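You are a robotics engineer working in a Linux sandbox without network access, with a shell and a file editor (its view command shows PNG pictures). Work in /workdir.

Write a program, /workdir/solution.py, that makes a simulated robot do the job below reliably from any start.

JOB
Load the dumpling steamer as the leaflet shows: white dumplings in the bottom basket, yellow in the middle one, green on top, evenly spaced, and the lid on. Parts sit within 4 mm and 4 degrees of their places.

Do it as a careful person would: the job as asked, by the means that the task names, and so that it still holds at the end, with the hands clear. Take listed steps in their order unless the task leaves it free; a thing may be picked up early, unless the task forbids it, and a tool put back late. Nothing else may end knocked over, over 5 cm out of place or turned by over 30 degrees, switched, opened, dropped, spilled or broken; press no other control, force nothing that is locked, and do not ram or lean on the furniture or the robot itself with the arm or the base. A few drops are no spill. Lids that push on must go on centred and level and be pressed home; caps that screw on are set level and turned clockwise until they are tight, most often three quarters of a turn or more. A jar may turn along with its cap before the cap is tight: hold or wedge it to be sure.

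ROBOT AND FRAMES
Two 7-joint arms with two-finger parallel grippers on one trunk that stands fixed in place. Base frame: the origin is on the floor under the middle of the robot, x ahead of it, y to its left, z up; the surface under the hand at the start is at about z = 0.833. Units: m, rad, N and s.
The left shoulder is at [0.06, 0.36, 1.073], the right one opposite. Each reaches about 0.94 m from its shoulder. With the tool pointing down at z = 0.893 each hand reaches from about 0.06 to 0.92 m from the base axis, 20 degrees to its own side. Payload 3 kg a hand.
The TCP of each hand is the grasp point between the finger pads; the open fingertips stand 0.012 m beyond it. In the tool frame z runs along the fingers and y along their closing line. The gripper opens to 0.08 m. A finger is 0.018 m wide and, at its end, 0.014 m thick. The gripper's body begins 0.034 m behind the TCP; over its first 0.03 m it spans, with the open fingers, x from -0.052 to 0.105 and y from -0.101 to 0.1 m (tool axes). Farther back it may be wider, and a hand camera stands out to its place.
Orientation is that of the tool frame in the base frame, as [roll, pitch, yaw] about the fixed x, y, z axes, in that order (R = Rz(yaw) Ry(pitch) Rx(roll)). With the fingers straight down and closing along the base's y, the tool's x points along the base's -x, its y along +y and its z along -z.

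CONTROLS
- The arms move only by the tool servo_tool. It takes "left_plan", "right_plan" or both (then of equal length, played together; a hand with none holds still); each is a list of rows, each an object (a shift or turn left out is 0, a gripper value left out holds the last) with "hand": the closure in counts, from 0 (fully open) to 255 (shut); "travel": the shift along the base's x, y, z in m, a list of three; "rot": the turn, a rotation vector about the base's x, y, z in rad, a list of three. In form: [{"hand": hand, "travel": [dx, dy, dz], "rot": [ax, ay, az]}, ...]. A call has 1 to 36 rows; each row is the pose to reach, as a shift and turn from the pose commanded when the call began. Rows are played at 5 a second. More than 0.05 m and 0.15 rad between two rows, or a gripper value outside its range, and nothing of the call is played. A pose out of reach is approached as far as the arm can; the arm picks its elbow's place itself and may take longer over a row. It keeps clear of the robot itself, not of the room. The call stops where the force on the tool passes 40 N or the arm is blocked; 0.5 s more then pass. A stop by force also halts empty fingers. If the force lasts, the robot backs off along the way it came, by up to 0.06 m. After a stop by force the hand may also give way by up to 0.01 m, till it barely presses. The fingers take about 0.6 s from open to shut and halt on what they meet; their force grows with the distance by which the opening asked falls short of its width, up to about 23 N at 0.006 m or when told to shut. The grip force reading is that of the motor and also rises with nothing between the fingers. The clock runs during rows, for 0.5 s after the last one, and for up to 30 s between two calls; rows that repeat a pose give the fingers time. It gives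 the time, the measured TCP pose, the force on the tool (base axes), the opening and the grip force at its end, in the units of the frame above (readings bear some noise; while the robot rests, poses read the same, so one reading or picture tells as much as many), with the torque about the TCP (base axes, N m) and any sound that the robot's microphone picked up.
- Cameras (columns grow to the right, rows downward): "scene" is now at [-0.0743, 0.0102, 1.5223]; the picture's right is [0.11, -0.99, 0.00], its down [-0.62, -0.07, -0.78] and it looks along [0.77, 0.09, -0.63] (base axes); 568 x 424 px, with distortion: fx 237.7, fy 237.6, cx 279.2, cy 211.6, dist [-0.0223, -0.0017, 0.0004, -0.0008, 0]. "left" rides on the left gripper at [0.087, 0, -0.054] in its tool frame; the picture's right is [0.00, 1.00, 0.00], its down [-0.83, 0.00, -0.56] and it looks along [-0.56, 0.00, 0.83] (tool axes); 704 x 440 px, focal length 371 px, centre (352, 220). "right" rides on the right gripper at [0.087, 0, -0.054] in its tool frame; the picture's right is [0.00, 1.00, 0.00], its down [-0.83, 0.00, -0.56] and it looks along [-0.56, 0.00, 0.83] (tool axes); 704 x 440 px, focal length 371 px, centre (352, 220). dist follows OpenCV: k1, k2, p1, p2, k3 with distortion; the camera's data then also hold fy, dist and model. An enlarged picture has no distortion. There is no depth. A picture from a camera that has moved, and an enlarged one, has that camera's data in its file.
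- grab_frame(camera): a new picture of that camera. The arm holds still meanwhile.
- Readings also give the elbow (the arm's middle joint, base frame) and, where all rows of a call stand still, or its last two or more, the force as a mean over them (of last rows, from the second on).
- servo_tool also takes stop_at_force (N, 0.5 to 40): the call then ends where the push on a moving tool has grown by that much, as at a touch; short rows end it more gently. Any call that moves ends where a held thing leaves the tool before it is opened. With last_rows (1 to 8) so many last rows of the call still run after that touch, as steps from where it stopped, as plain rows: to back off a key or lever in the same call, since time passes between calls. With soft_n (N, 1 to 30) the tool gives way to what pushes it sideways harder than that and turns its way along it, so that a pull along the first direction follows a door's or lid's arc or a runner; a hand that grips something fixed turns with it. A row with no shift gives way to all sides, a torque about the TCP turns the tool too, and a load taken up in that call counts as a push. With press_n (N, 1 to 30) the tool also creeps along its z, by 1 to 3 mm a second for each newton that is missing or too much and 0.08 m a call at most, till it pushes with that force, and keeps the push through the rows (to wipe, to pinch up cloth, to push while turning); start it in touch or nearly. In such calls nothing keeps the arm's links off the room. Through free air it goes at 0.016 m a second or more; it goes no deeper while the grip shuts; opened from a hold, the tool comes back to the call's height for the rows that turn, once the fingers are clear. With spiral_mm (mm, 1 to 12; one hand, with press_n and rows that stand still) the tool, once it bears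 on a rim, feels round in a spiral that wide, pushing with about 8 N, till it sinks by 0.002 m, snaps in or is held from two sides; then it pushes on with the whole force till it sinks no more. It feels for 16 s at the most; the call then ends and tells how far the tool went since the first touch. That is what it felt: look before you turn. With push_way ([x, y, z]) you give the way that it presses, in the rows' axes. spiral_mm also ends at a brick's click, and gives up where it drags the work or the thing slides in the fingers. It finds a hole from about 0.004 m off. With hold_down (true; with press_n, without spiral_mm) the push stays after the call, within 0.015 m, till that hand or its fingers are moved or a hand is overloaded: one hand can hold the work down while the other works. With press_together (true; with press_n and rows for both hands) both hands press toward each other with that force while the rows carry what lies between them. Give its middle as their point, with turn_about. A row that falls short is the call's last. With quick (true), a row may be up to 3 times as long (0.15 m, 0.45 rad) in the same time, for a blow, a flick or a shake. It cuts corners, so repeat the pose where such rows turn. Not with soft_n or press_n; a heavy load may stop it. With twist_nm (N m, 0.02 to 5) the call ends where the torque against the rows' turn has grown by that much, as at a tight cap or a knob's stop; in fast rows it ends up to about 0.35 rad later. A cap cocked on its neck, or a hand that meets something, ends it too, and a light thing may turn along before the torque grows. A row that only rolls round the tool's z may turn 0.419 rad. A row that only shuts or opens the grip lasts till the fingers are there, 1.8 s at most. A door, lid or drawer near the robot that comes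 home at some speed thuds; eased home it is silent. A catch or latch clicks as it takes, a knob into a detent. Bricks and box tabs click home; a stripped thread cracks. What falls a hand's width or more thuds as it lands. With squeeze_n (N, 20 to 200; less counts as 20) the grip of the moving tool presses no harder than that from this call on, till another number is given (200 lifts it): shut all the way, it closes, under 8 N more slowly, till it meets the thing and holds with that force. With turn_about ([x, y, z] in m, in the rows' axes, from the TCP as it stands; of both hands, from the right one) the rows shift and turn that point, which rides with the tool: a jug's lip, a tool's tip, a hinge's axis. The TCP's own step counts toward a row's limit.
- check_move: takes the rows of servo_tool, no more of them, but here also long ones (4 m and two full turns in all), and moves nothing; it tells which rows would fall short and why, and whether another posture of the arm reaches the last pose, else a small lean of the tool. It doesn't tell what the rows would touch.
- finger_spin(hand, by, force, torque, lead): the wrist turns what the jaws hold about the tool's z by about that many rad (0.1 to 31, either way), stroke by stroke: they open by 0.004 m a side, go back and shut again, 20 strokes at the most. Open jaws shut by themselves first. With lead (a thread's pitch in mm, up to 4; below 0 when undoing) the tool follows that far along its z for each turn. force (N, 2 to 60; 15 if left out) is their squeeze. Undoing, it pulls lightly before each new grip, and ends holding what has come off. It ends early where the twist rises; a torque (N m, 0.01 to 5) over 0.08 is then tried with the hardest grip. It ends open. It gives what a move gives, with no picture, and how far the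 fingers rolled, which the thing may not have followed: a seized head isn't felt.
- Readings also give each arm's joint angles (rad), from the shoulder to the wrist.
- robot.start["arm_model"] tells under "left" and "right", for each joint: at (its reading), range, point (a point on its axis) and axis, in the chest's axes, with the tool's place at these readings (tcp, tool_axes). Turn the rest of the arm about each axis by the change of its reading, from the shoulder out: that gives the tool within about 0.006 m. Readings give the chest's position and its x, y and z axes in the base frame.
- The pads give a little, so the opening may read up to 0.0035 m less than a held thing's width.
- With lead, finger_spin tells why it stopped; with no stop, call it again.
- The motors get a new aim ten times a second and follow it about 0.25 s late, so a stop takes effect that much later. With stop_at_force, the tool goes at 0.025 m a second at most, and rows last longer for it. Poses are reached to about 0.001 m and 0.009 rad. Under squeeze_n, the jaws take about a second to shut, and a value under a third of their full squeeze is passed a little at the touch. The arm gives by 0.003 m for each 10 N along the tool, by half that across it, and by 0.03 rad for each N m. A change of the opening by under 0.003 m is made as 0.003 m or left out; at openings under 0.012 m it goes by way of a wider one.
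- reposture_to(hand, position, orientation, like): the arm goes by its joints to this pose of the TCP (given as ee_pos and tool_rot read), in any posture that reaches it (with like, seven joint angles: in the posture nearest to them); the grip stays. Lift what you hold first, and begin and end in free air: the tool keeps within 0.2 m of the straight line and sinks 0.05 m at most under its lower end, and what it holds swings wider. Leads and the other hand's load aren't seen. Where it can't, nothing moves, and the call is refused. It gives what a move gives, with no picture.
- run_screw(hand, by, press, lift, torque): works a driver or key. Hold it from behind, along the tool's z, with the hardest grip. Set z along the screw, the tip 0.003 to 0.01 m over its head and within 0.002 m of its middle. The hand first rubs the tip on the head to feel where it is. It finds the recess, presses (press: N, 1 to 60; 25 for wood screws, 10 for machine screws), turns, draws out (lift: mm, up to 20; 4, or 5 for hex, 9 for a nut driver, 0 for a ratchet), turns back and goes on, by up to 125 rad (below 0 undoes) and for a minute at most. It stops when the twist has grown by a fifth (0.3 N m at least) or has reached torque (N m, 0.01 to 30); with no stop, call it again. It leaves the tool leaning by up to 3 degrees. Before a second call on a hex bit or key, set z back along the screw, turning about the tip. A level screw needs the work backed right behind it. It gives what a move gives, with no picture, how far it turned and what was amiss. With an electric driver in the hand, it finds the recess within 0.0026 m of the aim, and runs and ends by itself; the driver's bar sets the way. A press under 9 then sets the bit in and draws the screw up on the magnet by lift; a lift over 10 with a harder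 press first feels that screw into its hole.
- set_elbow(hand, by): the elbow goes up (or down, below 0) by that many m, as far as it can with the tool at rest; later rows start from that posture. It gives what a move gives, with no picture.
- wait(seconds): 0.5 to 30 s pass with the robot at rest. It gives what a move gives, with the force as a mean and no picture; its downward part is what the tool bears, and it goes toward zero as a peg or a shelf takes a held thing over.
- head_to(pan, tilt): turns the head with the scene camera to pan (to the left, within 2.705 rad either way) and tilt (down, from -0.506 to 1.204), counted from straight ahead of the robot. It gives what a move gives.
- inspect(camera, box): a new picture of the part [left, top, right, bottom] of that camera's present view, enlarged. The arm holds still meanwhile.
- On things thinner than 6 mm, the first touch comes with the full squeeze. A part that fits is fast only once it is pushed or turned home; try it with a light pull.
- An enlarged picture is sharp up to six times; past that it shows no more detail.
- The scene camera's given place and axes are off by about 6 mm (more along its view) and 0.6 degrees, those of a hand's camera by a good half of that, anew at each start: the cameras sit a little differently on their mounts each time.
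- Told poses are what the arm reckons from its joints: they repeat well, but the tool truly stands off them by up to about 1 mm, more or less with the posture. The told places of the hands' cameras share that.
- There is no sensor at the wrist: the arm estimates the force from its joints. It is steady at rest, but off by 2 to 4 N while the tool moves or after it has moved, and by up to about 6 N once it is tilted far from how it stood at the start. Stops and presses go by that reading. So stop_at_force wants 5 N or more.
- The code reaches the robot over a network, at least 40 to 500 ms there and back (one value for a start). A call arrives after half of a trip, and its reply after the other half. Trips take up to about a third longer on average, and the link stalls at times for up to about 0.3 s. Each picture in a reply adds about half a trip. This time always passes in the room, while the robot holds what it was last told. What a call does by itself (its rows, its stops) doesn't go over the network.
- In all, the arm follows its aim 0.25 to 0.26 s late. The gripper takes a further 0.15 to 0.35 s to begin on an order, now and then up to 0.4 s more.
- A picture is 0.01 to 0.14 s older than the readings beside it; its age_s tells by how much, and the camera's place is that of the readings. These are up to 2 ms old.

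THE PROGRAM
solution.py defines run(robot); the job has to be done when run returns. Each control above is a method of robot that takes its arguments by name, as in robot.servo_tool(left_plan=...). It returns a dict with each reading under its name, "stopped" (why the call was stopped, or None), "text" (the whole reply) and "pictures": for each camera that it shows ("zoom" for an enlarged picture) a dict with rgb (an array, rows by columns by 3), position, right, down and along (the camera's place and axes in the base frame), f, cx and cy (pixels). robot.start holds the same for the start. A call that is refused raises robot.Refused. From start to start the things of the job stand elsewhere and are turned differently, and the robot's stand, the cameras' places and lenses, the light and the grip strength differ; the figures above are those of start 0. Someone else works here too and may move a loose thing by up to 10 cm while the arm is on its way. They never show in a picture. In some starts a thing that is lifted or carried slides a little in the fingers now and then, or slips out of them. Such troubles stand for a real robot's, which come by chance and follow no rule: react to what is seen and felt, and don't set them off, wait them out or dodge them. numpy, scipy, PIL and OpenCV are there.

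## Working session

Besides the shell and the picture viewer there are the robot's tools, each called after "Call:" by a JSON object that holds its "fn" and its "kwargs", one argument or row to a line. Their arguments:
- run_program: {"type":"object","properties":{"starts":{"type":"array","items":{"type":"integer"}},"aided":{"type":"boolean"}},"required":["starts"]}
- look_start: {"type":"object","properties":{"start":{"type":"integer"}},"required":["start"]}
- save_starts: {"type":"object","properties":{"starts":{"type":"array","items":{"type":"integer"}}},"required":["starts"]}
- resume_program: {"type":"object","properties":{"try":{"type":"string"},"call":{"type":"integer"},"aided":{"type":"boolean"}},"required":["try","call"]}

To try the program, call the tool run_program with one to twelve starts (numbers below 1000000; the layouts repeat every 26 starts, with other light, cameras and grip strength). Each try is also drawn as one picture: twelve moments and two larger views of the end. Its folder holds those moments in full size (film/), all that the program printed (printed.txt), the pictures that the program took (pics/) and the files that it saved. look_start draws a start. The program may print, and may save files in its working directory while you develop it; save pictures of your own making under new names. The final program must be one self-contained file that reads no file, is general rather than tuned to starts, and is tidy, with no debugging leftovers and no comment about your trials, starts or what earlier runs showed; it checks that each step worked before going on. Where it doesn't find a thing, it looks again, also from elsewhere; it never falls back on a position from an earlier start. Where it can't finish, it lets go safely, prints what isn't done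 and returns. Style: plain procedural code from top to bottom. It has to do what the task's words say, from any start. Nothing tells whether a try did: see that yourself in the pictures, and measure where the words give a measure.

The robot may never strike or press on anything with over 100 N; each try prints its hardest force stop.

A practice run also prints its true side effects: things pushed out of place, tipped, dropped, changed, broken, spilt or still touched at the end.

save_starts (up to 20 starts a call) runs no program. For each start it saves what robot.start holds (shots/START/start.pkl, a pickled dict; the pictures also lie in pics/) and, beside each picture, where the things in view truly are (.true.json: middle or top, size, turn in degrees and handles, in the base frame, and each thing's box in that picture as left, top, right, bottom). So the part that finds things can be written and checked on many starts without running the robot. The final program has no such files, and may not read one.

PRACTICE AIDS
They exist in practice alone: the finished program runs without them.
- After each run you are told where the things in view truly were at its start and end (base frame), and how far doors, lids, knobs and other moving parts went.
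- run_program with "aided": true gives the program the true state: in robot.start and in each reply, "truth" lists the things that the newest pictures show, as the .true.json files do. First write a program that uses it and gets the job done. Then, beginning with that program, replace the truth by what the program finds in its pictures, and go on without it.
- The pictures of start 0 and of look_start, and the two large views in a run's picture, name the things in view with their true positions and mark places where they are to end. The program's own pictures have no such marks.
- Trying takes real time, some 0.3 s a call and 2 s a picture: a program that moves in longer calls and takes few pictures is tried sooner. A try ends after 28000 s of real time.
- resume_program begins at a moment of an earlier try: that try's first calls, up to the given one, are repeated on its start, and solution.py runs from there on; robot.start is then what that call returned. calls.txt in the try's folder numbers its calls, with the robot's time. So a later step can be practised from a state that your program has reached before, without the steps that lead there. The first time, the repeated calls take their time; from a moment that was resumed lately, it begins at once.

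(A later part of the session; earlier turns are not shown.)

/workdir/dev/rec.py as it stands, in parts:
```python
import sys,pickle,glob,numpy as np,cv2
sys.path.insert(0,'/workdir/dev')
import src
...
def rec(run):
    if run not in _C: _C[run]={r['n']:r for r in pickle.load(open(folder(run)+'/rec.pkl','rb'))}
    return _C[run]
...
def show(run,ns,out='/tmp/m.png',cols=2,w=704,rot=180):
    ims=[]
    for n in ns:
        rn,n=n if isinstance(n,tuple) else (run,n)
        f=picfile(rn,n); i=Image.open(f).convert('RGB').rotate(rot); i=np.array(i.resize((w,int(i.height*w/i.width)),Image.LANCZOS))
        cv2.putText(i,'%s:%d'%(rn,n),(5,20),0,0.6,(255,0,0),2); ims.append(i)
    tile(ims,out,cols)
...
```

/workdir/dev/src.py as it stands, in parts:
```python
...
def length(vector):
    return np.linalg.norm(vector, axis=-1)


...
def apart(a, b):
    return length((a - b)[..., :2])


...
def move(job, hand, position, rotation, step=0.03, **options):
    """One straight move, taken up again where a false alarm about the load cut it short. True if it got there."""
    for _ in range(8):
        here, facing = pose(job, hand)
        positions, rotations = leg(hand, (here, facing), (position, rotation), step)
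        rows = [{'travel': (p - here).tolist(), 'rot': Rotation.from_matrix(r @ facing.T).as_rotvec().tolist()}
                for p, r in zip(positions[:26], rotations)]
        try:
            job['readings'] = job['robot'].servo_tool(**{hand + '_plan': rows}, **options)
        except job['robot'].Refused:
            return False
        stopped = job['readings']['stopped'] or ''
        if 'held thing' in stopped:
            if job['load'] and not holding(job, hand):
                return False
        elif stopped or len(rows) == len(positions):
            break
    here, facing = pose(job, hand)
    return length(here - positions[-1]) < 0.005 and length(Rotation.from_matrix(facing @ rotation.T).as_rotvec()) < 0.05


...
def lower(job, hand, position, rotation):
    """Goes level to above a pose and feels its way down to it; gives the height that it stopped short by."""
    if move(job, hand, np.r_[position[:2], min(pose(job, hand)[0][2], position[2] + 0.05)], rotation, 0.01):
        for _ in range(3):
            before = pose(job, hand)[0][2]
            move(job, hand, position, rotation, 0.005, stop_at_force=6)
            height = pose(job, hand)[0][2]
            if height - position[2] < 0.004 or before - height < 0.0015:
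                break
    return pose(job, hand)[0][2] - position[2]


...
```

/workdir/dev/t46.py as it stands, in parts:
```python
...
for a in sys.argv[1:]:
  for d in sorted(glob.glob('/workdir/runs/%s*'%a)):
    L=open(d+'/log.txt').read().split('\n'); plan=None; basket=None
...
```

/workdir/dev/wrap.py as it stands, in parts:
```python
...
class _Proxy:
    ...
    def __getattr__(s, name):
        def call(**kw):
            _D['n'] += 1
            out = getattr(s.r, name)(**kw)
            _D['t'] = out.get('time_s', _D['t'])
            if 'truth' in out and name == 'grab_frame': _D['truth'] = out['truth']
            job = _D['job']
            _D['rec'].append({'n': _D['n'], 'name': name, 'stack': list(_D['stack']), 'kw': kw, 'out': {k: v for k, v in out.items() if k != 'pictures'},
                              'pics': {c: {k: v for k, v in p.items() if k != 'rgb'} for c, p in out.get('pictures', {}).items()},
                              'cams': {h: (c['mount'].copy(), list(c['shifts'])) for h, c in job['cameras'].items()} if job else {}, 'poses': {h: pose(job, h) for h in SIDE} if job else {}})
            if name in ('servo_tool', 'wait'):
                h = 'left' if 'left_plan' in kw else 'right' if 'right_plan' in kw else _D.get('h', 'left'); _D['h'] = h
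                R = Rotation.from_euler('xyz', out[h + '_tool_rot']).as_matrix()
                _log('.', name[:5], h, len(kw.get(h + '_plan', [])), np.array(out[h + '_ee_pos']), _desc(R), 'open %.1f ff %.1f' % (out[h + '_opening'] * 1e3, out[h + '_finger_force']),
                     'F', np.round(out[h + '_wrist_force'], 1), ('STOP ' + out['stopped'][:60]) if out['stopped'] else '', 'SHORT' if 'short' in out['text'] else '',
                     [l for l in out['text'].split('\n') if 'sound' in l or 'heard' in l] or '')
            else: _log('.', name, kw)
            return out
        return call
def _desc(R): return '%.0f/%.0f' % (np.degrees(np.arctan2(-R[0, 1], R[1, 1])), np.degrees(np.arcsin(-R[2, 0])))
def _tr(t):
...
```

```bash
cd /workdir && awk '$1>=285 && $1<=322' runs/025_start44/log.txt | cut -c1-260; python dev/rec.py 025_44 2 704 312 319 2>&1 | tail -3
```

```text
285  492.0         . servo left 3 [0.7576 0.0974 1.1043] -90/-8 open 40.8 ff 0.1 F [-0.1 -0.1  0. ]   
286  497.8         . servo left 26 [0.7716 0.1368 1.1044] 68/-33 open 40.8 ff 0.1 F [-0.3 -0.5 -0.9]   
287  498.7         . servo left 2 [0.7723 0.14   1.1053] 80/-34 open 40.8 ff 0.0 F [ 0.4 -1.7 -0.3]   
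288  498.7     . grab_frame {'camera': 'left'}
288  498.7   < look_at_stack True cpu 0.7
288  498.7         = <basket [0.7582 0.0649 1.001 ] lean 0.3 sup 0.99 grain 0.9> [err [-0.8 -0.1  0. ] yaw 1.0 tilt 0] 
288  498.7         = <yellow [0.7294 0.0479 0.9666] lean 0.0 sup 0.91 crown 0.49> [err [ 0.4 -0.1  1.6] yaw -36.0 tilt 0] off 0.4
288  498.7         = <yellow [0.7578 0.099  0.9652] lean 0.0 sup 0.90 crown 0.52> [err [-0.2 -0.   0.2] yaw -99.0 tilt 0] off 0.6
288  498.7         = <yellow [0.7881 0.0471 0.9649] lean 0.0 sup 0.92 crown 0.55> [err [ 0.1  0.1 -0.1] yaw -80.0 tilt 0] off 1.1
288  498.7 < fill_basket True cpu 11.1
288  498.7       TRUTH [('bamboo ba', [0.76, 0.065, 0.924], 0.0, 0), ('white dum', [0.76, 0.099, 0.921], -146.0, 0), ('white dum', [0.79, 0.047, 0.921], -40.0, 0), ('white dum', [0.73, 0.047, 0.921], -126.0, 0), ('bamboo ba', [0.759, 0.065, 0.973], 1.0, 0), ('
288  498.7 > stack_part  basket
288  498.7   > survey  basket 1
289  500.4         . servo left 2 [0.7716 0.139  1.1708] 80/-34 open 40.8 ff 0.1 F [ 0.8 -1.1 -1.1]   
290  503.8         . servo left 14 [0.6004 0.2661 1.1698] -0/-0 open 40.8 ff 0.0 F [ 1.3 -0.4 -0.1]   
291  503.8     . grab_frame {'camera': 'left'}
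291  503.8   < survey True cpu 1.3
291  503.8         = gre(0.703,-0.074) bas(0.751,0.384) gre(0.768,-0.140) gre(0.635,-0.205) lid(0.947,-0.192) whi(1.172,0.084) {'centre': array([ 0.6992, -0.1391,  0.841 ]), 'angle': np.float64(0.0)}
291  503.8   < plan_part PLAN left <basket [0.7506 0.3842 0.8887] lean 0.0 sup 0.97 grain -19.7> [err [-1.4  1.2 -0.3] yaw -20.0 tilt 0] pick -35/0 put -15/0 cpu 0.0
291  503.8   > look_closely  left <basket [0.7506 0.3842 0.8887] lean 0.0 sup 0.97 grain -19.7> [err [-1.4  1.2 -0.3] yaw -20.0 tilt 0] 0
292  506.8         . servo left 5 [0.7428 0.3836 1.1698] 0/-11 open 40.8 ff 0.0 F [-0.4  0.2 -0.3]   
293  508.2         . servo left 4 [0.7742 0.3836 1.0334] 0/-12 open 40.8 ff 0.1 F [-1.1 -0.4  0.4]   
294  508.2     . grab_frame {'camera': 'left'}
294  508.2   < look_closely <basket [0.7521 0.3824 0.8906] lean 0.0 sup 1.00 grain -19.8> [err [ 0.1 -0.6  1.6] yaw -20.0 tilt 0] cpu 0.3
294  508.2   < plan_part PLAN left <basket [0.7521 0.3824 0.8906] lean 0.0 sup 1.00 grain -19.8> [err [ 0.1 -0.6  1.6] yaw -20.0 tilt 0] pick -35/0 put -15/0 cpu 0.0
294  508.2   > look_at_stack  left basket
295  510.0         . servo left 4 [0.7508 0.3828 1.153 ] 0/-12 open 40.8 ff 0.1 F [-0.7  0.5 -1.2]   
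296  514.8         . servo left 21 [0.7102 0.0073 1.1551] -130/-34 open 40.8 ff 0.1 F [-0.4 -1.  -0.2]   
297  514.8     . grab_frame {'camera': 'left'}
297  514.8   < look_at_stack True cpu 0.7
297  514.8         = <basket [0.7573 0.0656 1.001 ] lean 0.3 sup 0.99 grain 0.9> [err [-1.7  0.6  0. ] yaw 1.0 tilt 0] 
297  514.8         = <yellow [0.757  0.0993 0.9637] lean 0.0 sup 0.90 crown 0.49> [err [-1.   0.3 -1.3] yaw -99.0 tilt 0] off 0.8
297  514.8         = <yellow [0.7284 0.0478 0.9628] lean 0.0 sup 0.93 crown 0.38> [err [-0.6 -0.2 -2.2] yaw -36.0 tilt 0] off 1.0
297  514.8         = <yellow [0.7877 0.0478 0.9622] lean 0.0 sup 0.85 crown 0.46> [err [-0.3  0.8 -2.8] yaw -80.0 tilt 0] off 1.3
297  514.8   > carry_part  PLAN left <basket [0.7521 0.3824 0.8906] lean 0.0 sup 1.00 grain -19.8> [err [ 0.1 -0.6  1.6] yaw -20.0 tilt 0] pick -35/0 put -15/0
298  516.7     . servo left 1 [0.7098 0.0071 1.1545] -130/-34 open 30.0 ff 0.1 F [-1.4 -1.  -0.4]   
299  521.5           . servo left 20 [0.7647 0.1357 1.1548] -15/-0 open 30.0 ff 0.0 F [-0.2  0.4 -0.1]   
300  522.8           . servo left 3 [0.7754 0.1327 1.0573] -15/-0 open 30.0 ff 0.1 F [ 0.2  0.5 -0.1]   
301  522.8       . grab_frame {'camera': 'left'}
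301  522.8     < sight_ring [ 0.001 -0.001  0.   ] cpu 0.1
302  525.2           . servo left 8 [0.7918 0.4378 1.0572] -35/0 open 30.0 ff 0.1 F [ 0.3 -1.3 -0.7]   
303  526.4           . servo left 3 [0.7917 0.4395 0.9466] -35/-0 open 30.0 ff 0.0 F [-0.2 -0.4  0. ]   
304  526.4       . grab_frame {'camera': 'left'}
304  526.4     < sight_ring [-0.0003  0.0003 -0.    ] cpu 0.1
305  527.5         . servo left 2 [0.7914 0.4393 0.9259] -35/0 open 30.0 ff 0.2 F [-0.1  0.9  0.4]   
306  530.1         . servo left 10 [0.7918 0.4396 0.8771] -35/0 open 30.0 ff 0.0 F [-1.2 -0.1 -0.1]   
306  530.1     < lower 0.0005 cpu 0.0
307  531.4     . servo left 1 [0.7917 0.4396 0.877 ] -35/0 open 6.0 ff 28.3 F [-1.3  0.1 -0.1]   
308  532.6       . servo left 3 [0.7914 0.4393 0.8964] -35/0 open 5.6 ff 27.6 F [-0.5 -0.8 -1. ]   
308  532.6     < holding True cpu 0.0
309  535.2         . servo left 10 [0.7908 0.4395 1.0963] -35/-0 open 5.6 ff 28.3 F [-0.3 -0.9 -1.5]   
310  538.9         . servo left 16 [0.7775 0.1313 1.096 ] -15/0 open 5.6 ff 27.7 F [ 0.1  0.4 -1.8]   
311  539.8         . servo left 1 [0.7767 0.1321 1.0807] -15/-0 open 5.6 ff 27.5 F [ 1.1  0.5 -1.4]   
312  539.8       . grab_frame {'camera': 'left'}
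312  539.8     < held_part ([ 0.0001 -0.069  -0.0132], [-0.  0. -1.]) cpu 0.6
313  541.3         . servo left 1 [0.7767 0.132  1.0807] -15/-0 open 5.6 ff 28.5 F [ 0.8  0.7 -1. ]   
314  543.6         . servo left 9 [0.7768 0.1321 1.0379] -15/0 open 6.0 ff 27.5 F [1.  0.1 2.7]   
314  543.6     < lower 0.0021 cpu 0.0
314  543.6     < holding True cpu 0.0
315  544.8     . servo left 1 [0.7768 0.1308 1.0358] -15/1 open 30.0 ff 0.0 F [ 0.5 -0.4  0.7]   
316  546.6       . servo left 6 [0.7768 0.1315 1.0859] -15/1 open 30.0 ff 0.1 F [ 0.1 -0.6 -0.1]   
316  546.6   < carry_part None cpu 0.9
316  546.6   > look_at_stack  left basket
317  547.8         . servo left 2 [0.7666 0.135  1.1535] -15/0 open 30.0 ff 0.2 F [-0.6 -0.6  0.3]   
318  552.4         . servo left 20 [0.7101 0.0069 1.1536] -130/-34 open 30.0 ff 0.0 F [-0.7 -0.2  0. ]   
319  552.4     . grab_frame {'camera': 'left'}
319  552.4   < look_at_stack True cpu 0.3
319  552.4         = <basket [0.7581 0.0646 1.0507] lean 0.2 sup 1.00 grain 0.6> [err [-0.9  0.6  0.7] yaw 0.0 tilt 0] 
319  552.4   < seated True cpu 0.0
319  552.4 < stack_part True cpu 3.5
319  552.4       TRUTH [('bamboo ba', [0.76, 0.065, 0.924], -1.0, 0), ('white dum', [0.76, 0.099, 0.921], -146.0, 0), ('white dum', [0.79, 0.047, 0.921], -40.0, 0), ('white dum', [0.73, 0.047, 0.921], -127.0, 0), ('bamboo ba', [0.759, 0.066, 0.973], 0.0, 0), (
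319  552.4 > fill_basket  green
319  552.4   > survey  green 3
319  552.4       > park  left
320  553.6           . servo left 1 [0.7101 0.0076 1.1702] -130/-34 open 30.0 ff 0.0 F [ 0.1 -1.1 -1.2]   
321  558.5           . servo left 22 [0.4399 0.5999 1.1701] -0/0 open 30.0 ff 0.0 F [-0.5 -1.5 -0.3]   
321  558.5       < park True cpu 0.0
322  562.6         . servo right 13 [ 0.5989 -0.1358  1.1701] 0/-0 open 41.2 ff 0.3 F [0.5 1.2 1.2]   
```

```bash
cd /workdir && cat > /tmp/a.py <<'E'
import sys; sys.path.insert(0,'dev')
from rec import *
R=rec('025_44')
for n in (297,301,304,312,319):
    print(n)
    for t in R[n]['out']['truth']:
        if apart(np.array(t['centre']),np.array([0.76,0.065,0]))<0.06 or 'bamboo' in t['name']: print('  ',t['name'],t['centre'],t['yaw'],t['tilt'],t.get('foot_top_z'),t.get('size'))
show('025_44',[297,312,319,301])
E
python /tmp/a.py
```

```text
297
   bamboo basket [0.76, 0.065, 0.924] 0.0 0 [0.896, 0.952] [0.144, 0.144, 0.056]
   white dumpling [0.76, 0.099, 0.921] -146.0 0 [0.907, 0.935] [0.037, 0.037, 0.028]
   white dumpling [0.79, 0.047, 0.921] -40.0 0 [0.907, 0.935] [0.037, 0.037, 0.028]
   white dumpling [0.73, 0.047, 0.921] -126.0 0 [0.907, 0.935] [0.037, 0.037, 0.028]
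   bamboo basket [0.759, 0.065, 0.973] 1.0 0 [0.945, 1.001] [0.144, 0.144, 0.056]
   yellow dumpling [0.788, 0.047, 0.97] -80.0 0 [0.956, 0.984] [0.037, 0.037, 0.028]
   yellow dumpling [0.729, 0.048, 0.97] -36.0 0 [0.956, 0.984] [0.037, 0.037, 0.028]
   yellow dumpling [0.758, 0.099, 0.97] -99.0 0 [0.956, 0.984] [0.037, 0.037, 0.028]
   bamboo basket [0.752, 0.383, 0.861] -20.0 0 [0.833, 0.889] [0.144, 0.144, 0.056]
   bamboo lid [0.95, -0.194, 0.854] -98.0 0 [0.833, 0.876] [0.145, 0.145, 0.043]
   steamer pot [0.76, 0.065, 0.868] 0.0 0 [0.833, 0.903] [0.189, 0.144, 0.07]
301
   bamboo basket [0.76, 0.065, 0.924] 0.0 0 [0.896, 0.952] [0.144, 0.144, 0.056]
   white dumpling [0.76, 0.099, 0.921] -146.0 0 [0.907, 0.935] [0.037, 0.037, 0.028]
   white dumpling [0.79, 0.047, 0.921] -40.0 0 [0.907, 0.935] [0.037, 0.037, 0.028]
   white dumpling [0.73, 0.047, 0.921] -126.0 0 [0.907, 0.935] [0.037, 0.037, 0.028]
   bamboo basket [0.759, 0.065, 0.973] 1.0 0 [0.945, 1.001] [0.144, 0.144, 0.056]
   yellow dumpling [0.788, 0.047, 0.97] -80.0 0 [0.956, 0.984] [0.037, 0.037, 0.028]
   yellow dumpling [0.729, 0.048, 0.97] -36.0 0 [0.956, 0.984] [0.037, 0.037, 0.028]
   yellow dumpling [0.758, 0.099, 0.97] -99.0 0 [0.956, 0.984] [0.037, 0.037, 0.028]
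   bamboo basket [0.752, 0.383, 0.861] -20.0 0 [0.833, 0.889] [0.144, 0.144, 0.056]
   bamboo lid [0.95, -0.194, 0.854] -98.0 0 [0.833, 0.876] [0.145, 0.145, 0.043]
   steamer pot [0.76, 0.065, 0.868] 0.0 0 [0.833, 0.903] [0.189, 0.144, 0.07]
304
   bamboo basket [0.76, 0.065, 0.924] 0.0 0 [0.896, 0.952] [0.144, 0.144, 0.056]
   white dumpling [0.76, 0.099, 0.921] -146.0 0 [0.907, 0.935] [0.037, 0.037, 0.028]
   white dumpling [0.79, 0.047, 0.921] -40.0 0 [0.907, 0.935] [0.037, 0.037, 0.028]
   white dumpling [0.73, 0.047, 0.921] -126.0 0 [0.907, 0.935] [0.037, 0.037, 0.028]
   bamboo basket [0.759, 0.065, 0.973] 1.0 0 [0.945, 1.001] [0.144, 0.144, 0.056]
   yellow dumpling [0.788, 0.047, 0.97] -80.0 0 [0.956, 0.984] [0.037, 0.037, 0.028]
   yellow dumpling [0.729, 0.048, 0.97] -36.0 0 [0.956, 0.984] [0.037, 0.037, 0.028]
   yellow dumpling [0.758, 0.099, 0.97] -99.0 0 [0.956, 0.984] [0.037, 0.037, 0.028]
   bamboo basket [0.752, 0.383, 0.861] -20.0 0 [0.833, 0.889] [0.144, 0.144, 0.056]
   bamboo lid [0.95, -0.194, 0.854] -98.0 0 [0.833, 0.876] [0.145, 0.145, 0.043]
   steamer pot [0.76, 0.065, 0.868] 0.0 0 [0.833, 0.903] [0.189, 0.144, 0.07]
312
   bamboo basket [0.76, 0.065, 0.924] 0.0 0 [0.896, 0.952] [0.144, 0.144, 0.056]
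   white dumpling [0.76, 0.099, 0.921] -146.0 0 [0.907, 0.935] [0.037, 0.037, 0.028]
   white dumpling [0.79, 0.047, 0.921] -40.0 0 [0.907, 0.935] [0.037, 0.037, 0.028]
   white dumpling [0.73, 0.047, 0.921] -126.0 0 [0.907, 0.935] [0.037, 0.037, 0.028]
   bamboo basket [0.759, 0.065, 0.973] 1.0 0 [0.945, 1.001] [0.144, 0.144, 0.056]
   yellow dumpling [0.788, 0.047, 0.97] -80.0 0 [0.956, 0.984] [0.037, 0.037, 0.028]
   yellow dumpling [0.729, 0.048, 0.97] -36.0 0 [0.956, 0.984] [0.037, 0.037, 0.028]
   yellow dumpling [0.758, 0.099, 0.97] -99.0 0 [0.956, 0.984] [0.037, 0.037, 0.028]
   bamboo basket [0.759, 0.066, 1.064] 0.0 1 [1.035, 1.093] [0.144, 0.144, 0.056]
   bamboo lid [0.95, -0.194, 0.854] -98.0 0 [0.833, 0.876] [0.145, 0.145, 0.043]
   steamer pot [0.76, 0.065, 0.868] 0.0 0 [0.833, 0.903] [0.189, 0.144, 0.07]
319
   bamboo basket [0.76, 0.065, 0.924] -1.0 0 [0.896, 0.952] [0.144, 0.144, 0.056]
   white dumpling [0.76, 0.099, 0.921] -146.0 0 [0.907, 0.935] [0.037, 0.037, 0.028]
   white dumpling [0.79, 0.047, 0.921] -40.0 0 [0.907, 0.935] [0.037, 0.037, 0.028]
   white dumpling [0.73, 0.047, 0.921] -127.0 0 [0.907, 0.935] [0.037, 0.037, 0.028]
   bamboo basket [0.759, 0.066, 0.973] 0.0 0 [0.945, 1.001] [0.144, 0.144, 0.056]
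   yellow dumpling [0.789, 0.048, 0.97] -82.0 0 [0.956, 0.984] [0.037, 0.037, 0.028]
   yellow dumpling [0.732, 0.052, 0.97] -39.0 0 [0.956, 0.984] [0.037, 0.037, 0.028]
   yellow dumpling [0.759, 0.1, 0.97] -100.0 0 [0.956, 0.984] [0.037, 0.037, 0.028]
   bamboo basket [0.759, 0.064, 1.022] 0.0 0 [0.994, 1.05] [0.144, 0.144, 0.056]
   bamboo lid [0.95, -0.194, 0.854] -98.0 0 [0.833, 0.876] [0.145, 0.145, 0.043]
   steamer pot [0.76, 0.065, 0.868] 0.0 0 [0.833, 0.903] [0.189, 0.144, 0.07]
```

View /tmp/m.png

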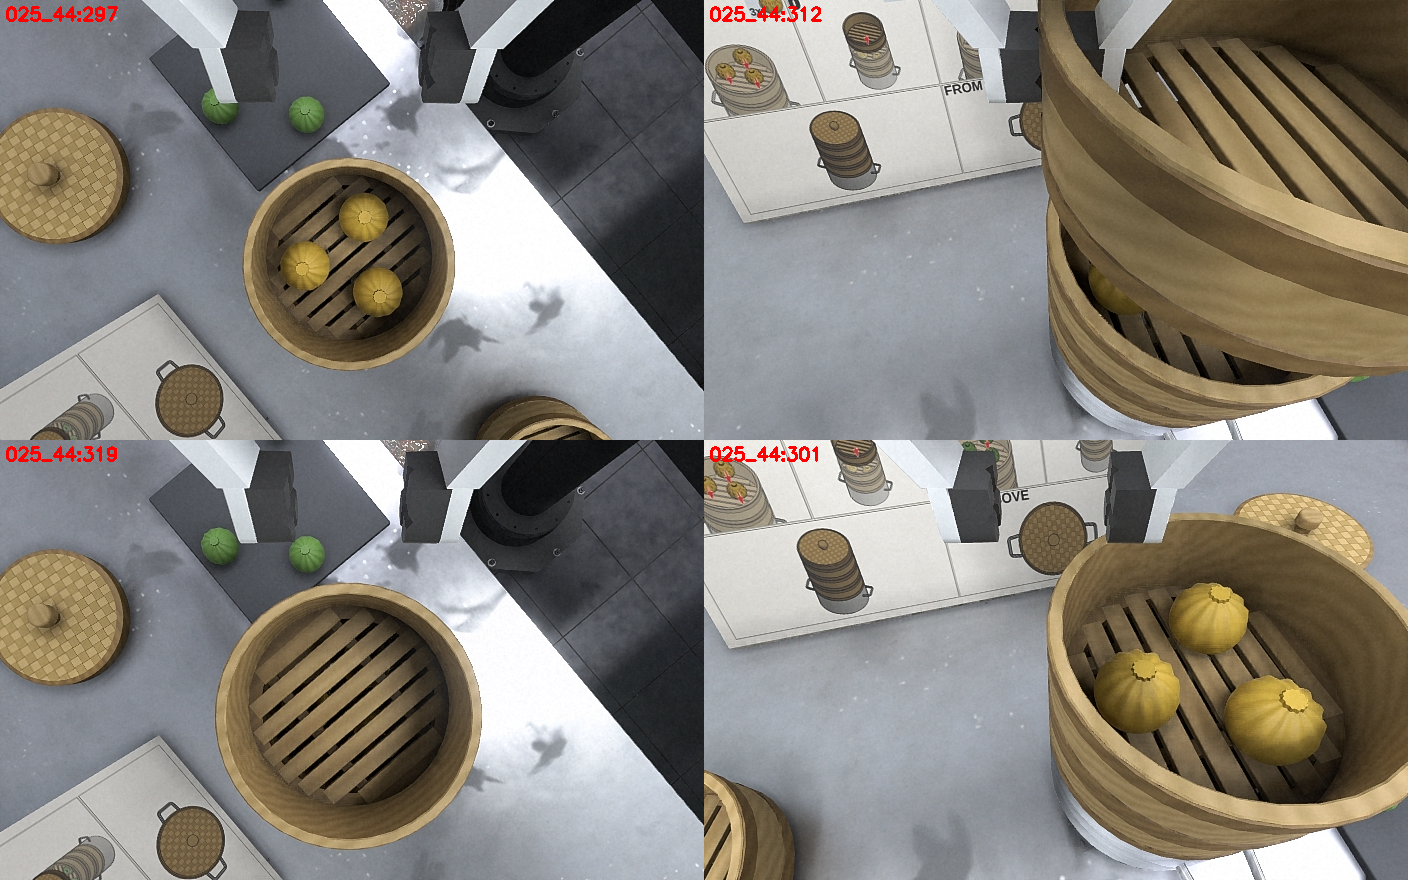

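```bash
cd /workdir && cat > dev/t51.py <<'E'
import sys,glob; sys.path.insert(0,'/workdir/dev')
from rec import *
for d in sorted(sum([glob.glob('/workdir/runs/%s*'%a) for a in sys.argv[1:]],[])):
    run=d.split('/')[-1].replace('_start','_')
    try: R=rec(run)
    except Exception: continue
    ns=sorted(R)
    for n in ns:
        r=R[n]
        if r['name']=='grab_frame' and 'held_part' in r['stack']:
            after=[m for m in ns if m>n and R[m]['name']=='grab_frame'][0]
            if 'look_at_stack' not in R[after]['stack']: continue
            A,B=r['out']['truth'],R[after]['out']['truth']
            pot=[t for t in A if 'pot' in t['name']]
            if not pot: continue
            pot=np.array(pot[0]['centre'])
            mv=[];bm=[]
            for t in A:
                c=np.array(t['centre'])
                if apart(c,pot)<0.06 and 'dumpling' in t['name']:
                    u=min([u for u in B if u['name']==t['name']],key=lambda u:length(np.array(u['centre'])-c),default=None)
                    if u: mv.append('%.0f/%.0f'%(1e3*length(np.array(u['centre'])-c),u['yaw']-t['yaw']))
            held=max([t for t in A if 'bamboo' in t['name']],key=lambda t:t['centre'][2])
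            fin=min([u for u in B if u['name']==held['name']],key=lambda u:length(np.array(u['centre'])-held['centre']))
            h=list(r['pics'])[0]
            lo=[R[m] for m in ns if n<m<after and R[m]['name']=='servo_tool']
            k=[i for i,x in enumerate(lo) if 'stop_at_force' in x['kw']][-1]
            a,b=lo[k]['out'],lo[k+1]['out']
            print(run.ljust(7),n,held['name'][7:10],'tilt',held['tilt'],'dyaw %3.0f'%(fin['yaw']-held['yaw']),'dxy',np.round(1e3*(np.array(fin['centre'])-held['centre'])[:2]),'F',np.round(a[h+'_wrist_force'],1),'T',np.round(a[h+'_ft_torque'],2),'rel',np.round(1e3*(np.array(b[h+'_ee_pos'])-a[h+'_ee_pos']),1),'STOP' if a['stopped'] else '',' '.join(mv))
E
python dev/t51.py 024 025
```

```text
024_10  56 bas tilt 1 dyaw   0 dxy [ 0. -1.] F [0.5 0.3 4. ] T [0.2  0.14 0.05] rel [ 0.5  0.2 -1.2]  
024_10  169 bas tilt 0 dyaw   0 dxy [2. 1.] F [-0.5 -1.4  5.8] T [ 0.28 -0.12  0.11] rel [ 0.1  0.1 -0.1]  0/0 0/0 0/0
024_10  284 bas tilt 1 dyaw   0 dxy [0. 1.] F [0.2 0.3 1.6] T [-0.1  0.1  0. ] rel [ 0.2 -0.1 -1.4]  0/0 0/0 0/0 0/0 0/0 0/0
024_10  398 lid tilt 0 dyaw   0 dxy [0. 0.] F [-1.  -0.2  3.9] T [0.35 0.16 0.04] rel [-0.2 -0.1 -2.2]  0/0 0/0 0/0 0/0 0/0 0/0 0/0 0/0 1/0
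024_14  56 bas tilt 1 dyaw   0 dxy [ 0. -1.] F [ 0.  -0.1  1.2] T [-0.05 -0.1   0.03] rel [ 0.1  0.3 -0.8]  
024_14  168 bas tilt 0 dyaw   0 dxy [1. 0.] F [-1.   0.  -0.3] T [ 0.11 -0.12  0.04] rel [0.  0.  0.1]  0/0 0/0 0/0
024_14  283 bas tilt 1 dyaw   0 dxy [0. 1.] F [-0.1  0.9  1.7] T [-0.32 -0.09  0.13] rel [-0.2  0.  -0.7]  0/0 0/0 0/0 0/0 0/0 0/0
024_14  423 lid tilt 0 dyaw   0 dxy [-1.  0.] F [-2.2  0.5  0.1] T [-0.09 -0.59 -0.03] rel [-0.1 -0.1 -1.2]  0/0 0/0 0/0 0/0 0/0 0/0 0/0 0/0 0/0
024_15  62 bas tilt 1 dyaw   0 dxy [0. 1.] F [-0.5  1.  -0.1] T [ 0.07 -0.16  0.18] rel [-0.4  0.1 -0.2]  
024_15  175 bas tilt 0 dyaw   0 dxy [-1. -1.] F [-1.  -0.7  2. ] T [ 0.4  -0.33  0.3 ] rel [ 0.3  0.  -1.2]  0/0 0/0 0/0
024_15  320 bas tilt 1 dyaw  -1 dxy [ 1. -1.] F [0.1 1.8 0.4] T [-0.18  0.01  0.2 ] rel [-0.1 -0.1 -1.3]  0/0 0/0 0/0 0/0 0/0 0/0
024_15  431 lid tilt 0 dyaw   1 dxy [-1. -1.] F [ 0.7 -0.6  0.9] T [ 0.08  0.1  -0.12] rel [-0.1  0.  -0.1]  0/0 0/0 0/0 0/0 0/0 0/0 0/0 0/0 0/0
024_17  56 bas tilt 1 dyaw   0 dxy [1. 0.] F [-0.4  1.3 -0.3] T [-0.35  0.19  0.11] rel [ 0.1 -0.5 -0.2]  
024_17  169 bas tilt 0 dyaw   0 dxy [0. 0.] F [0.1 0.5 1.2] T [-0.1   0.27  0.18] rel [ 0.1 -0.2 -1.3]  0/0 0/0 0/0
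024_17  282 bas tilt 1 dyaw   0 dxy [-1.  0.] F [ 0.8 -1.3  0.6] T [-0.16  0.06  0.13] rel [ 0.   0.3 -0.9]  0/0 0/0 0/0 0/0 0/0 0/0
024_17  393 lid tilt 1 dyaw   1 dxy [0. 0.] F [-0.3 -0.3 -1.3] T [ 0.03 -0.17  0.25] rel [-0.1 -0.1  0.1]  0/0 0/0 0/0 0/0 0/0 0/0 0/0 0/0 0/0
024_19  56 bas tilt 1 dyaw   0 dxy [1. 0.] F [-0.8 -0.7 -1. ] T [ 0.09 -0.14  0.05] rel [ 0.   0.  -0.5]  
024_19  219 bas tilt 1 dyaw  -1 dxy [ 1. -1.] F [-0.2 -0.7  2.6] T [-0.02 -0.29  0.11] rel [ 0.   0.1 -0.1]  0/0 0/0 0/0
024_19  238 bas tilt 0 dyaw   0 dxy [0. 1.] F [-0.4  0.1  0.4] T [ 0.18 -0.11  0.14] rel [ 0.   0.2 -1.3]  0/0 0/0 0/0
024_19  410 bas tilt 0 dyaw   0 dxy [1. 0.] F [-0.9  2.2  3.1] T [-0.31 -0.46  0.18] rel [ 0.2 -0.2 -0.1]  0/0 0/0 0/0 0/0 0/0 0/0
024_19  572 lid tilt 0 dyaw   0 dxy [0. 0.] F [1.9 0.  2.2] T [0.07 0.46 0.18] rel [ 0.3  0.3 -0.9]  0/0 0/0 0/0 0/0 0/0 0/0 0/0 0/0 0/0
024_22  57 bas tilt 0 dyaw   0 dxy [-1.  1.] F [ 0.6 -0.3  0.4] T [ 0.12 -0.09  0.1 ] rel [0. 0. 0.]  
024_22  171 bas tilt 1 dyaw  -1 dxy [2. 2.] F [ 0.5  0.2 -1. ] T [-0.1   0.07  0.07] rel [ 0.   0.  -0.9]  0/0 0/0 0/0
024_22  314 bas tilt 0 dyaw   0 dxy [ 0. -1.] F [ 1.   0.1 -1.3] T [ 0.   -0.08  0.24] rel [-0.1 -0.2  0.1]  0/0 0/0 0/0 0/0 0/0 0/0
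024_22  453 lid tilt 0 dyaw   0 dxy [0. 0.] F [-0.4 -1.6  1.7] T [0.21 0.03 0.31] rel [ 0.  -0.1 -1.3]  0/0 0/0 0/0 0/0 0/0 0/0 0/0 0/0 0/0
024_24  55 bas tilt 1 dyaw   0 dxy [1. 1.] F [ 1.6 -0.6  0.4] T [ 0.11  0.17 -0.11] rel [-0.7 -0.4 -0.3] STOP 
024_24  166 bas tilt 1 dyaw   0 dxy [0. 0.] F [-0.9 -1.3 -0.4] T [ 0.15 -0.32 -0.02] rel [-1.2  0.1 -1.2]  0/0 0/0 0/0
024_24  278 bas tilt 1 dyaw  -1 dxy [-2.  0.] F [ 0.3 -1.6 -1.1] T [ 0.03  0.07 -0.19] rel [ 0.2 -0.2 -0.2]  0/0 0/0 0/0 0/0 0/0 0/0
024_24  389 lid tilt 0 dyaw   0 dxy [-1.  1.] F [ 2.8 -3.2  2.3] T [ 0.43 -0.06  0.17] rel [-0.2 -0.5 -1.6]  0/0 0/0 0/0 0/0 0/0 0/0 0/0 0/0 0/0
024_4   56 bas tilt 0 dyaw   0 dxy [1. 1.] F [-0.3  0.4  0.7] T [-0.01 -0.08 -0.07] rel [ 0.3 -1.2 -1.2]  
024_4   197 bas tilt 1 dyaw   0 dxy [1. 0.] F [-1.  -0.2  1.6] T [ 0.18 -0.27  0.13] rel [-0.2  0.2 -1.5]  0/0 0/0 0/0
024_4   310 bas tilt 0 dyaw   0 dxy [0. 0.] F [2.1 0.8 2.2] T [-0.02  0.26  0.09] rel [-0.2  0.   0. ]  0/0 0/0 0/0 0/0 0/0 0/0
024_4   424 lid tilt 0 dyaw   0 dxy [0. 0.] F [-2.  -0.9  2. ] T [ 0.01 -0.3   0.16] rel [ 0.   1.3 -2. ]  0/0 0/0 0/0 0/0 0/0 0/0 0/0 0/0 0/0
024_4   445 lid tilt 0 dyaw   0 dxy [0. 0.] F [1.3 0.  0. ] T [0.05 0.1  0.06] rel [ 0.2 -0.1 -0.9]  0/0 0/0 0/0 0/0 0/0 0/0 0/0 0/0 0/0
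024_8   56 bas tilt 1 dyaw   0 dxy [ 1. -1.] F [1.3 0.2 0. ] T [0.04 0.21 0.3 ] rel [-0.1 -0.2 -0.9]  
024_8   74 bas tilt 0 dyaw   0 dxy [-1.  1.] F [0.4 0.3 1.4] T [-0.03  0.27  0.22] rel [-0.1  0.2 -0.9]  
024_8   188 bas tilt 1 dyaw  -1 dxy [ 1. -1.] F [0.2 0.1 0.1] T [0.02 0.35 0.24] rel [0.  0.  0.1]  0/0 0/0 0/0
024_8   300 bas tilt 1 dyaw   0 dxy [-1. -1.] F [0.4 0.2 2.5] T [-0.08  0.4   0.2 ] rel [ 0.   0.3 -0.5]  0/0 0/0 0/0 0/0 0/0 0/0
024_8   412 lid tilt 1 dyaw   0 dxy [-1. -1.] F [0.4 0.5 3.3] T [-0.25 -0.07  0.07] rel [-0.2  0.2 -1.9]  0/0 0/0 0/0 0/0 0/0 0/0 0/0 0/0 0/0
024_9   56 bas tilt 1 dyaw   0 dxy [2. 1.] F [-0.2  0.4  0.6] T [-0.11  0.06 -0.14] rel [ 0.   0.2 -0.4]  
024_9   169 bas tilt 1 dyaw   0 dxy [0. 0.] F [ 1.   0.1 -0.4] T [ 0.05  0.15 -0.06] rel [ 0.   0.  -0.1]  0/0 0/0 0/0
024_9   284 bas tilt 1 dyaw  -1 dxy [-1.  1.] F [-1.3 -0.3 -0.3] T [ 0.03 -0.12 -0.06] rel [-0.1  0.1 -1. ]  0/0 0/0 0/0 0/0 0/0 0/0
024_9   424 lid tilt 0 dyaw   0 dxy [-1.  0.] F [ 0.7 -1.1  0.6] T [0.19 0.17 0.11] rel [ 0.2  0.7 -0.3]  0/0 0/0 0/0 0/0 0/0 0/0 0/0 0/0 0/0
025_26  57 bas tilt 1 dyaw   1 dxy [-1.  0.] F [ 2.6 -1.6  1.6] T [0.14 0.33 0.07] rel [0.  0.1 0. ] STOP 
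025_26  186 bas tilt 1 dyaw   0 dxy [ 1. -1.] F [ 0.6 -0.7  0.9] T [ 0.1  -0.04  0.1 ] rel [0. 0. 0.]  0/0 0/0 0/0
025_26  301 bas tilt 1 dyaw   0 dxy [-1.  1.] F [ 1.2 -1.5  1.8] T [-0.01  0.12  0.12] rel [-0.3 -0.2 -0.5]  0/0 0/0 0/0 0/0 0/0 0/0
025_26  413 lid tilt 0 dyaw   0 dxy [-1.  2.] F [1.5 2.2 0.9] T [-0.31  0.01 -0.1 ] rel [-0.2  0.  -0.1]  0/0 0/0 0/0 0/0 0/0 0/0 0/0 0/0 0/0
025_27  56 bas tilt 1 dyaw  -1 dxy [ 0. -1.] F [2.6 0.6 1.3] T [-0.08  0.15  0.06] rel [ 0.  -0.2 -0.9]  
025_27  169 bas tilt 0 dyaw   0 dxy [ 0. -1.] F [0.1 2.3 0.5] T [-0.42 -0.05  0.08] rel [-0.2 -0.1 -1.3]  0/0 0/0 0/0
025_27  307 bas tilt 1 dyaw   0 dxy [-1. -1.] F [0.3 0.2 2.3] T [-0.24  0.02  0.02] rel [-0.1 -0.1 -1. ]  0/0 0/0 0/0 0/0 0/0 0/0
025_27  448 lid tilt 1 dyaw   0 dxy [ 0. -1.] F [0.9 1.3 0.8] T [-0.21 -0.09  0.04] rel [ 0.   0.1 -1.1]  0/0 0/0 0/0 0/0 0/0 0/0 0/0 0/0 0/0
025_28  57 bas tilt 0 dyaw  -1 dxy [0. 0.] F [3.3 0.6 2. ] T [-0.06  0.15 -0.05] rel [ 0.   0.3 -1.2]  
025_28  167 bas tilt 0 dyaw   0 dxy [1. 0.] F [0.1 0.2 2.3] T [ 0.15 -0.12  0.08] rel [ 0.2 -0.2 -1.4]  0/0 0/0 0/0
025_28  282 bas tilt 0 dyaw   0 dxy [0. 0.] F [1.4 1.5 3. ] T [-0.24  0.25  0.13] rel [-0.2 -0.4 -1.2]  0/0 0/0 0/0 0/0 0/0 0/0
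025_28  393 lid tilt 0 dyaw   0 dxy [-1.  0.] F [0.1 0.4 2.6] T [ 0.07  0.21 -0.21] rel [ 0.1  0.1 -2.1]  0/0 0/0 0/0 0/0 0/0 0/0 0/0 0/0 0/0
025_29  77 bas tilt 1 dyaw   0 dxy [0. 0.] F [ 0.  -0.5 -0.4] T [ 0.09 -0.18 -0.04] rel [ 0.  -0.3 -0.8]  
025_29  217 bas tilt 0 dyaw   0 dxy [-1.  0.] F [-0.2 -1.3 -0.4] T [ 0.24 -0.08  0.08] rel [0.1 0.  0.1]  0/0 0/0 0/0
025_29  329 bas tilt 0 dyaw  -1 dxy [-1. -1.] F [ 0.7  0.8 -0.6] T [-0.06 -0.08  0.03] rel [-0.1 -0.2  0. ]  0/0 0/0 0/0 0/0 0/0 0/0
025_29  443 lid tilt 0 dyaw   0 dxy [ 1. -2.] F [-0.3  0.9  2.3] T [0.21 0.04 0.14] rel [ 0.   0.1 -1.3]  0/0 0/0 0/0 0/0 0/0 0/0 1/0 0/0 0/0
025_31  57 bas tilt 2 dyaw   0 dxy [0. 0.] F [0.8 1.7 0.7] T [-0.16  0.19  0.  ] rel [-0.1  0.1 -0.2]  
025_31  167 bas tilt 1 dyaw   0 dxy [ 1. -1.] F [0.2 1.1 3.4] T [-0.1   0.08 -0.1 ] rel [ 0.  -0.1 -0.4]  0/0 0/0 0/0
025_31  280 bas tilt 1 dyaw   0 dxy [0. 2.] F [-0.5 -0.2  2.8] T [ 0.08  0.06 -0.17] rel [ 0.   0.3 -1. ]  0/0 0/0 0/0 0/0 0/0 0/0
025_31  407 lid tilt 1 dyaw   0 dxy [0. 0.] F [ 1.5 -0.6  4. ] T [-0.02 -0.07  0.16] rel [-0.1  0.1 -2.2]  0/0 0/0 0/0 0/0 0/0 0/0 0/0 0/0 0/0
025_32  56 bas tilt 1 dyaw   1 dxy [-1.  1.] F [ 0.6 -0.8  2.9] T [0.01 0.08 0.02] rel [-0.1  0.   0. ]  
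025_32  77 bas tilt 1 dyaw   0 dxy [ 1. -1.] F [2.7 1.8 2.2] T [-0.44  0.24  0.22] rel [-0.1 -0.2 -0.8]  
025_32  291 bas tilt 1 dyaw   0 dxy [0. 0.] F [-0.8 -1.2  3. ] T [ 0.11 -0.29 -0.01] rel [ 0.1  0.2 -0.1]  0/0 0/0 0/0
025_32  403 bas tilt 1 dyaw  -1 dxy [-1.  0.] F [ 0.2 -0.6  2.6] T [-0.13 -0.1   0.01] rel [ 0.  -0.1 -2. ]  0/0 0/0 0/0 0/0 0/0 0/0
025_32  514 lid tilt 0 dyaw   0 dxy [1. 0.] F [1.2 0.6 1.4] T [-0.1   0.21 -0.03] rel [ 0.1  0.  -1.2]  0/0 0/0 0/0 0/0 0/0 0/0 0/0 0/0 0/0
025_33  57 bas tilt 0 dyaw   0 dxy [ 0. -1.] F [1.3 0.9 0.2] T [0.01 0.13 0.09] rel [-0.3 -0.2 -0.9]  
025_33  171 bas tilt 1 dyaw  -1 dxy [0. 0.] F [ 0.4  0.1 -0.4] T [0.11 0.14 0.02] rel [ 0.8 -0.1 -0.2]  0/0 0/0 0/0
025_33  296 bas tilt 1 dyaw   0 dxy [0. 0.] F [ 1.6 -0.9  1.6] T [-0.07  0.28  0.19] rel [ 0.1  0.  -1.1]  0/0 0/0 0/0 0/0 0/0 0/0
025_33  407 lid tilt 1 dyaw   0 dxy [ 0. -2.] F [-1.4 -1.1  1.6] T [ 0.19 -0.07  0.04] rel [0. 0. 0.] STOP 0/0 0/0 0/0 0/0 0/0 0/0 0/0 0/0 0/0
025_37  57 bas tilt 0 dyaw   0 dxy [0. 0.] F [-0.1 -0.9 -0.3] T [ 0.12 -0.04  0.15] rel [ 0.   0.4 -0.3]  
025_37  167 bas tilt 1 dyaw   0 dxy [0. 1.] F [-0.6 -1.3  2.5] T [ 0.32 -0.04  0.21] rel [ 0.3  0.2 -1.2]  1/0 0/0 0/0
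025_37  278 bas tilt 0 dyaw   0 dxy [0. 1.] F [-0.5 -0.1  0.9] T [ 0.04 -0.04  0.21] rel [ 0.   0.  -0.4]  0/0 0/0 0/0 0/0 0/0 0/0
025_37  393 lid tilt 0 dyaw   0 dxy [ 1. -1.] F [-0.7 -1.7  3.2] T [ 0.16  0.01 -0.02] rel [ 0.   0.  -0.1] STOP 0/0 0/0 0/0 0/0 0/0 0/0 0/0 0/0 0/0
025_38  57 bas tilt 1 dyaw  -1 dxy [-1. -1.] F [ 0.7 -0.1 -0.1] T [-0.04  0.01 -0.09] rel [ 0.   0.  -0.8]  
025_38  169 bas tilt 0 dyaw   0 dxy [0. 0.] F [ 0.3 -0.6 -0.9] T [-0.06 -0.01  0.  ] rel [-0.1 -0.1 -0.3]  0/0 0/0 0/0
025_38  299 bas tilt 1 dyaw   0 dxy [-1.  2.] F [ 1.7  0.1 -0.2] T [-0.4   0.19 -0.1 ] rel [-0.2  0.1 -1.7]  0/0 0/0 0/0 0/0 0/0 0/0
025_38  410 lid tilt 0 dyaw  -1 dxy [ 0. -1.] F [-0.2  0.8  7.4] T [ 0.24 -0.01 -0.17] rel [-0.3  0.  -1.5]  0/0 0/0 0/0 0/0 0/0 0/0 0/0 0/0 0/0
025_39  56 bas tilt 1 dyaw   0 dxy [ 1. -2.] F [ 0.  -0.7  0.9] T [ 0.   -0.11  0.07] rel [-0.1  0.1 -1.2]  
025_39  288 bas tilt 1 dyaw   0 dxy [1. 1.] F [ 0.8 -0.3  0.9] T [0.11 0.07 0.12] rel [ 0.2  0.1 -1.3]  0/0 0/0 0/0
025_39  401 bas tilt 1 dyaw   0 dxy [ 1. -1.] F [-0.1 -0.2  1.7] T [-0.19 -0.05 -0.02] rel [-0.2  0.  -1.2]  0/0 0/0 0/0 0/0 0/0 0/0
025_39  537 lid tilt 0 dyaw   1 dxy [1. 0.] F [-0.7 -0.3  1.8] T [-0.11 -0.2   0.05] rel [ 0.1  0.1 -1.2]  0/0 0/0 0/0 0/0 0/0 0/0 0/0 0/0 0/0
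025_42  56 bas tilt 0 dyaw  -1 dxy [1. 0.] F [0.  1.3 4. ] T [-0.3   0.24  0.18] rel [ 0.1  0.4 -1. ]  
025_44  57 bas tilt 1 dyaw   0 dxy [0. 1.] F [-1.  -1.5  3.7] T [0.28 0.12 0.13] rel [ 0.   0.3 -2.3]  
025_44  170 bas tilt 0 dyaw   0 dxy [0. 0.] F [-0.5 -0.9  2.9] T [0.25 0.05 0.14] rel [-0.2  0.  -2.3]  0/0 0/0 0/0
025_44  312 bas tilt 1 dyaw   0 dxy [ 0. -2.] F [1.  0.1 2.7] T [-0.05  0.27  0.09] rel [ 0.  -1.3 -2.1]  0/0 0/0 0/-1 1/-2 5/-3 1/-1
025_44  423 lid tilt 1 dyaw   0 dxy [0. 0.] F [ 0.  -0.6  1.5] T [0.18 0.04 0.06] rel [ 0.  -0.1  0. ]  0/0 0/0 0/0 0/0 0/0 0/0 0/0 0/0 0/0
```

```bash
cd /workdir && cat > solution.py <<'E'
import numpy as np
def tr(robot,label):
    o=robot.grab_frame(camera='left')
    print(label,[(t['name'][:8],t['centre'],t['yaw'],t['tilt']) for t in o['truth'] if abs(t['centre'][0]-0.76)<0.06 and abs(t['centre'][1]-0.065)<0.06 and t['centre'][2]>0.96])
def sh(o): print(o['left_ee_pos'],o['left_tool_rot'],o['left_opening'],o['left_wrist_force'],o['left_ft_torque'],o['stopped'],[l for l in o['text'].split('\n') if 'sound' in l])
def run(robot):
    sh(robot.start)
    tr(robot,'after lower')
    sh(robot.servo_tool(left_plan=[{'hand':255*(1-0.03/0.08)}]))
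    tr(robot,'after open')
    sh(robot.servo_tool(left_plan=[{'travel':[0,0,0.01*k]} for k in range(1,6)]))
    tr(robot,'after lift')
E
sed -n 310,318p runs/025_start44/calls.txt | cut -c1-150
```

```text
310 538.9 s servo_tool
311 539.8 s servo_tool
312 539.9 s grab_frame
313 541.3 s servo_tool
314 543.6 s servo_tool
315 544.8 s servo_tool
316 546.6 s servo_tool
317 547.8 s servo_tool
318 552.4 s servo_tool
```

Call:
{"fn": "resume_program", "kwargs": {
  "try": "025_start44",
  "call": 314,
  "aided": true
}}

```text
start 44: the program ran to its end; ended at 547 s after 5 calls; force stops 0; side effects: none; picture: runs/026_start44/film.png
truly, at the start (base frame, m): bamboo basket middle [0.665, 0.23, 0.861], turned -90.0 degrees; white dumpling middle [0.636, -0.073, 0.855], turned -91.0 degrees; white dumpling middle [0.701, -0.14, 0.855], turned -51.0 degrees; white dumpling middle [0.785, -0.288, 0.847], turned -152.0 degrees; bamboo basket middle [0.84, 0.23, 0.861], turned -55.0 degrees; yellow dumpling middle [0.635, -0.139, 0.855], turned -91.0 degrees; yellow dumpling middle [0.701, -0.206, 0.855], turned -51.0 degrees; yellow dumpling middle [0.768, -0.074, 0.855], turned -11.0 degrees; bamboo basket middle [0.752, 0.383, 0.861], turned -20.0 degrees; green dumpling middle [0.635, -0.205, 0.855], turned -91.0 degrees; green dumpling middle [0.702, -0.074, 0.855], turned -51.0 degrees; green dumpling middle [0.767, -0.14, 0.855], turned -11.0 degrees; bamboo lid middle [0.95, -0.194, 0.854], turned -98.0 degrees; dumpling board middle [0.701, -0.14, 0.837], turned -91.0 degrees; steamer pot middle [0.76, 0.065, 0.868], turned 0.0 degrees
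truly, at the end (base frame, m): bamboo basket middle [0.76, 0.065, 0.924], turned 0.0 degrees; bamboo basket middle [0.759, 0.065, 0.973], turned 1.0 degrees; yellow dumpling middle [0.788, 0.047, 0.97], turned -80.0 degrees; yellow dumpling middle [0.729, 0.048, 0.97], turned -36.0 degrees; yellow dumpling middle [0.758, 0.099, 0.97], turned -99.0 degrees; bamboo basket middle [0.759, 0.065, 1.022], turned 0.0 degrees; green dumpling middle [0.635, -0.205, 0.855], turned -91.0 degrees; green dumpling middle [0.702, -0.074, 0.855], turned -51.0 degrees; green dumpling middle [0.767, -0.14, 0.855], turned -11.0 degrees; bamboo lid middle [0.95, -0.194, 0.854], turned -98.0 degrees; steamer pot middle [0.76, 0.065, 0.868], turned 0.0 degrees; steamer leaflet middle [1.052, 0.18, 0.966], turned -90.0 degrees; dumpling board middle [0.701, -0.14, 0.837], turned -91.0 degrees
[0.777, 0.1321, 1.038] [-3.135, 0.002, 2.878] 0.006 [1.0, 0.1, 2.7] [-0.05, 0.27, 0.09] None []
after lower [('bamboo b', [0.759, 0.065, 0.973], 1.0, 0), ('yellow d', [0.788, 0.047, 0.97], -80.0, 0), ('yellow d', [0.729, 0.048, 0.97], -36.0, 0), ('yellow d', [0.758, 0.099, 0.97], -99.0, 0), ('bamboo b', [0.759, 0.065, 1.022], 0.0, 0)]
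[0.7769, 0.1321, 1.0379] [-3.135, 0.003, 2.878] 0.03 [0.4, 0.3, 0.2] [0.04, 0.19, 0.08] None []
after open [('bamboo b', [0.759, 0.065, 0.973], 1.0, 0), ('yellow d', [0.788, 0.047, 0.97], -80.0, 0), ('yellow d', [0.729, 0.048, 0.97], -36.0, 0), ('yellow d', [0.758, 0.099, 0.97], -99.0, 0), ('bamboo b', [0.759, 0.065, 1.022], 0.0, 0)]
[0.7772, 0.1312, 1.0851] [3.142, 0.0, 2.878] 0.03 [0.4, 0.6, -0.1] [-0.04, 0.03, -0.01] None []
after lift [('bamboo b', [0.759, 0.065, 0.973], 1.0, 0), ('yellow d', [0.788, 0.047, 0.97], -80.0, 0), ('yellow d', [0.729, 0.048, 0.97], -36.0, 0), ('yellow d', [0.758, 0.099, 0.97], -99.0, 0), ('bamboo b', [0.759, 0.065, 1.022], 0.0, 0)]
```

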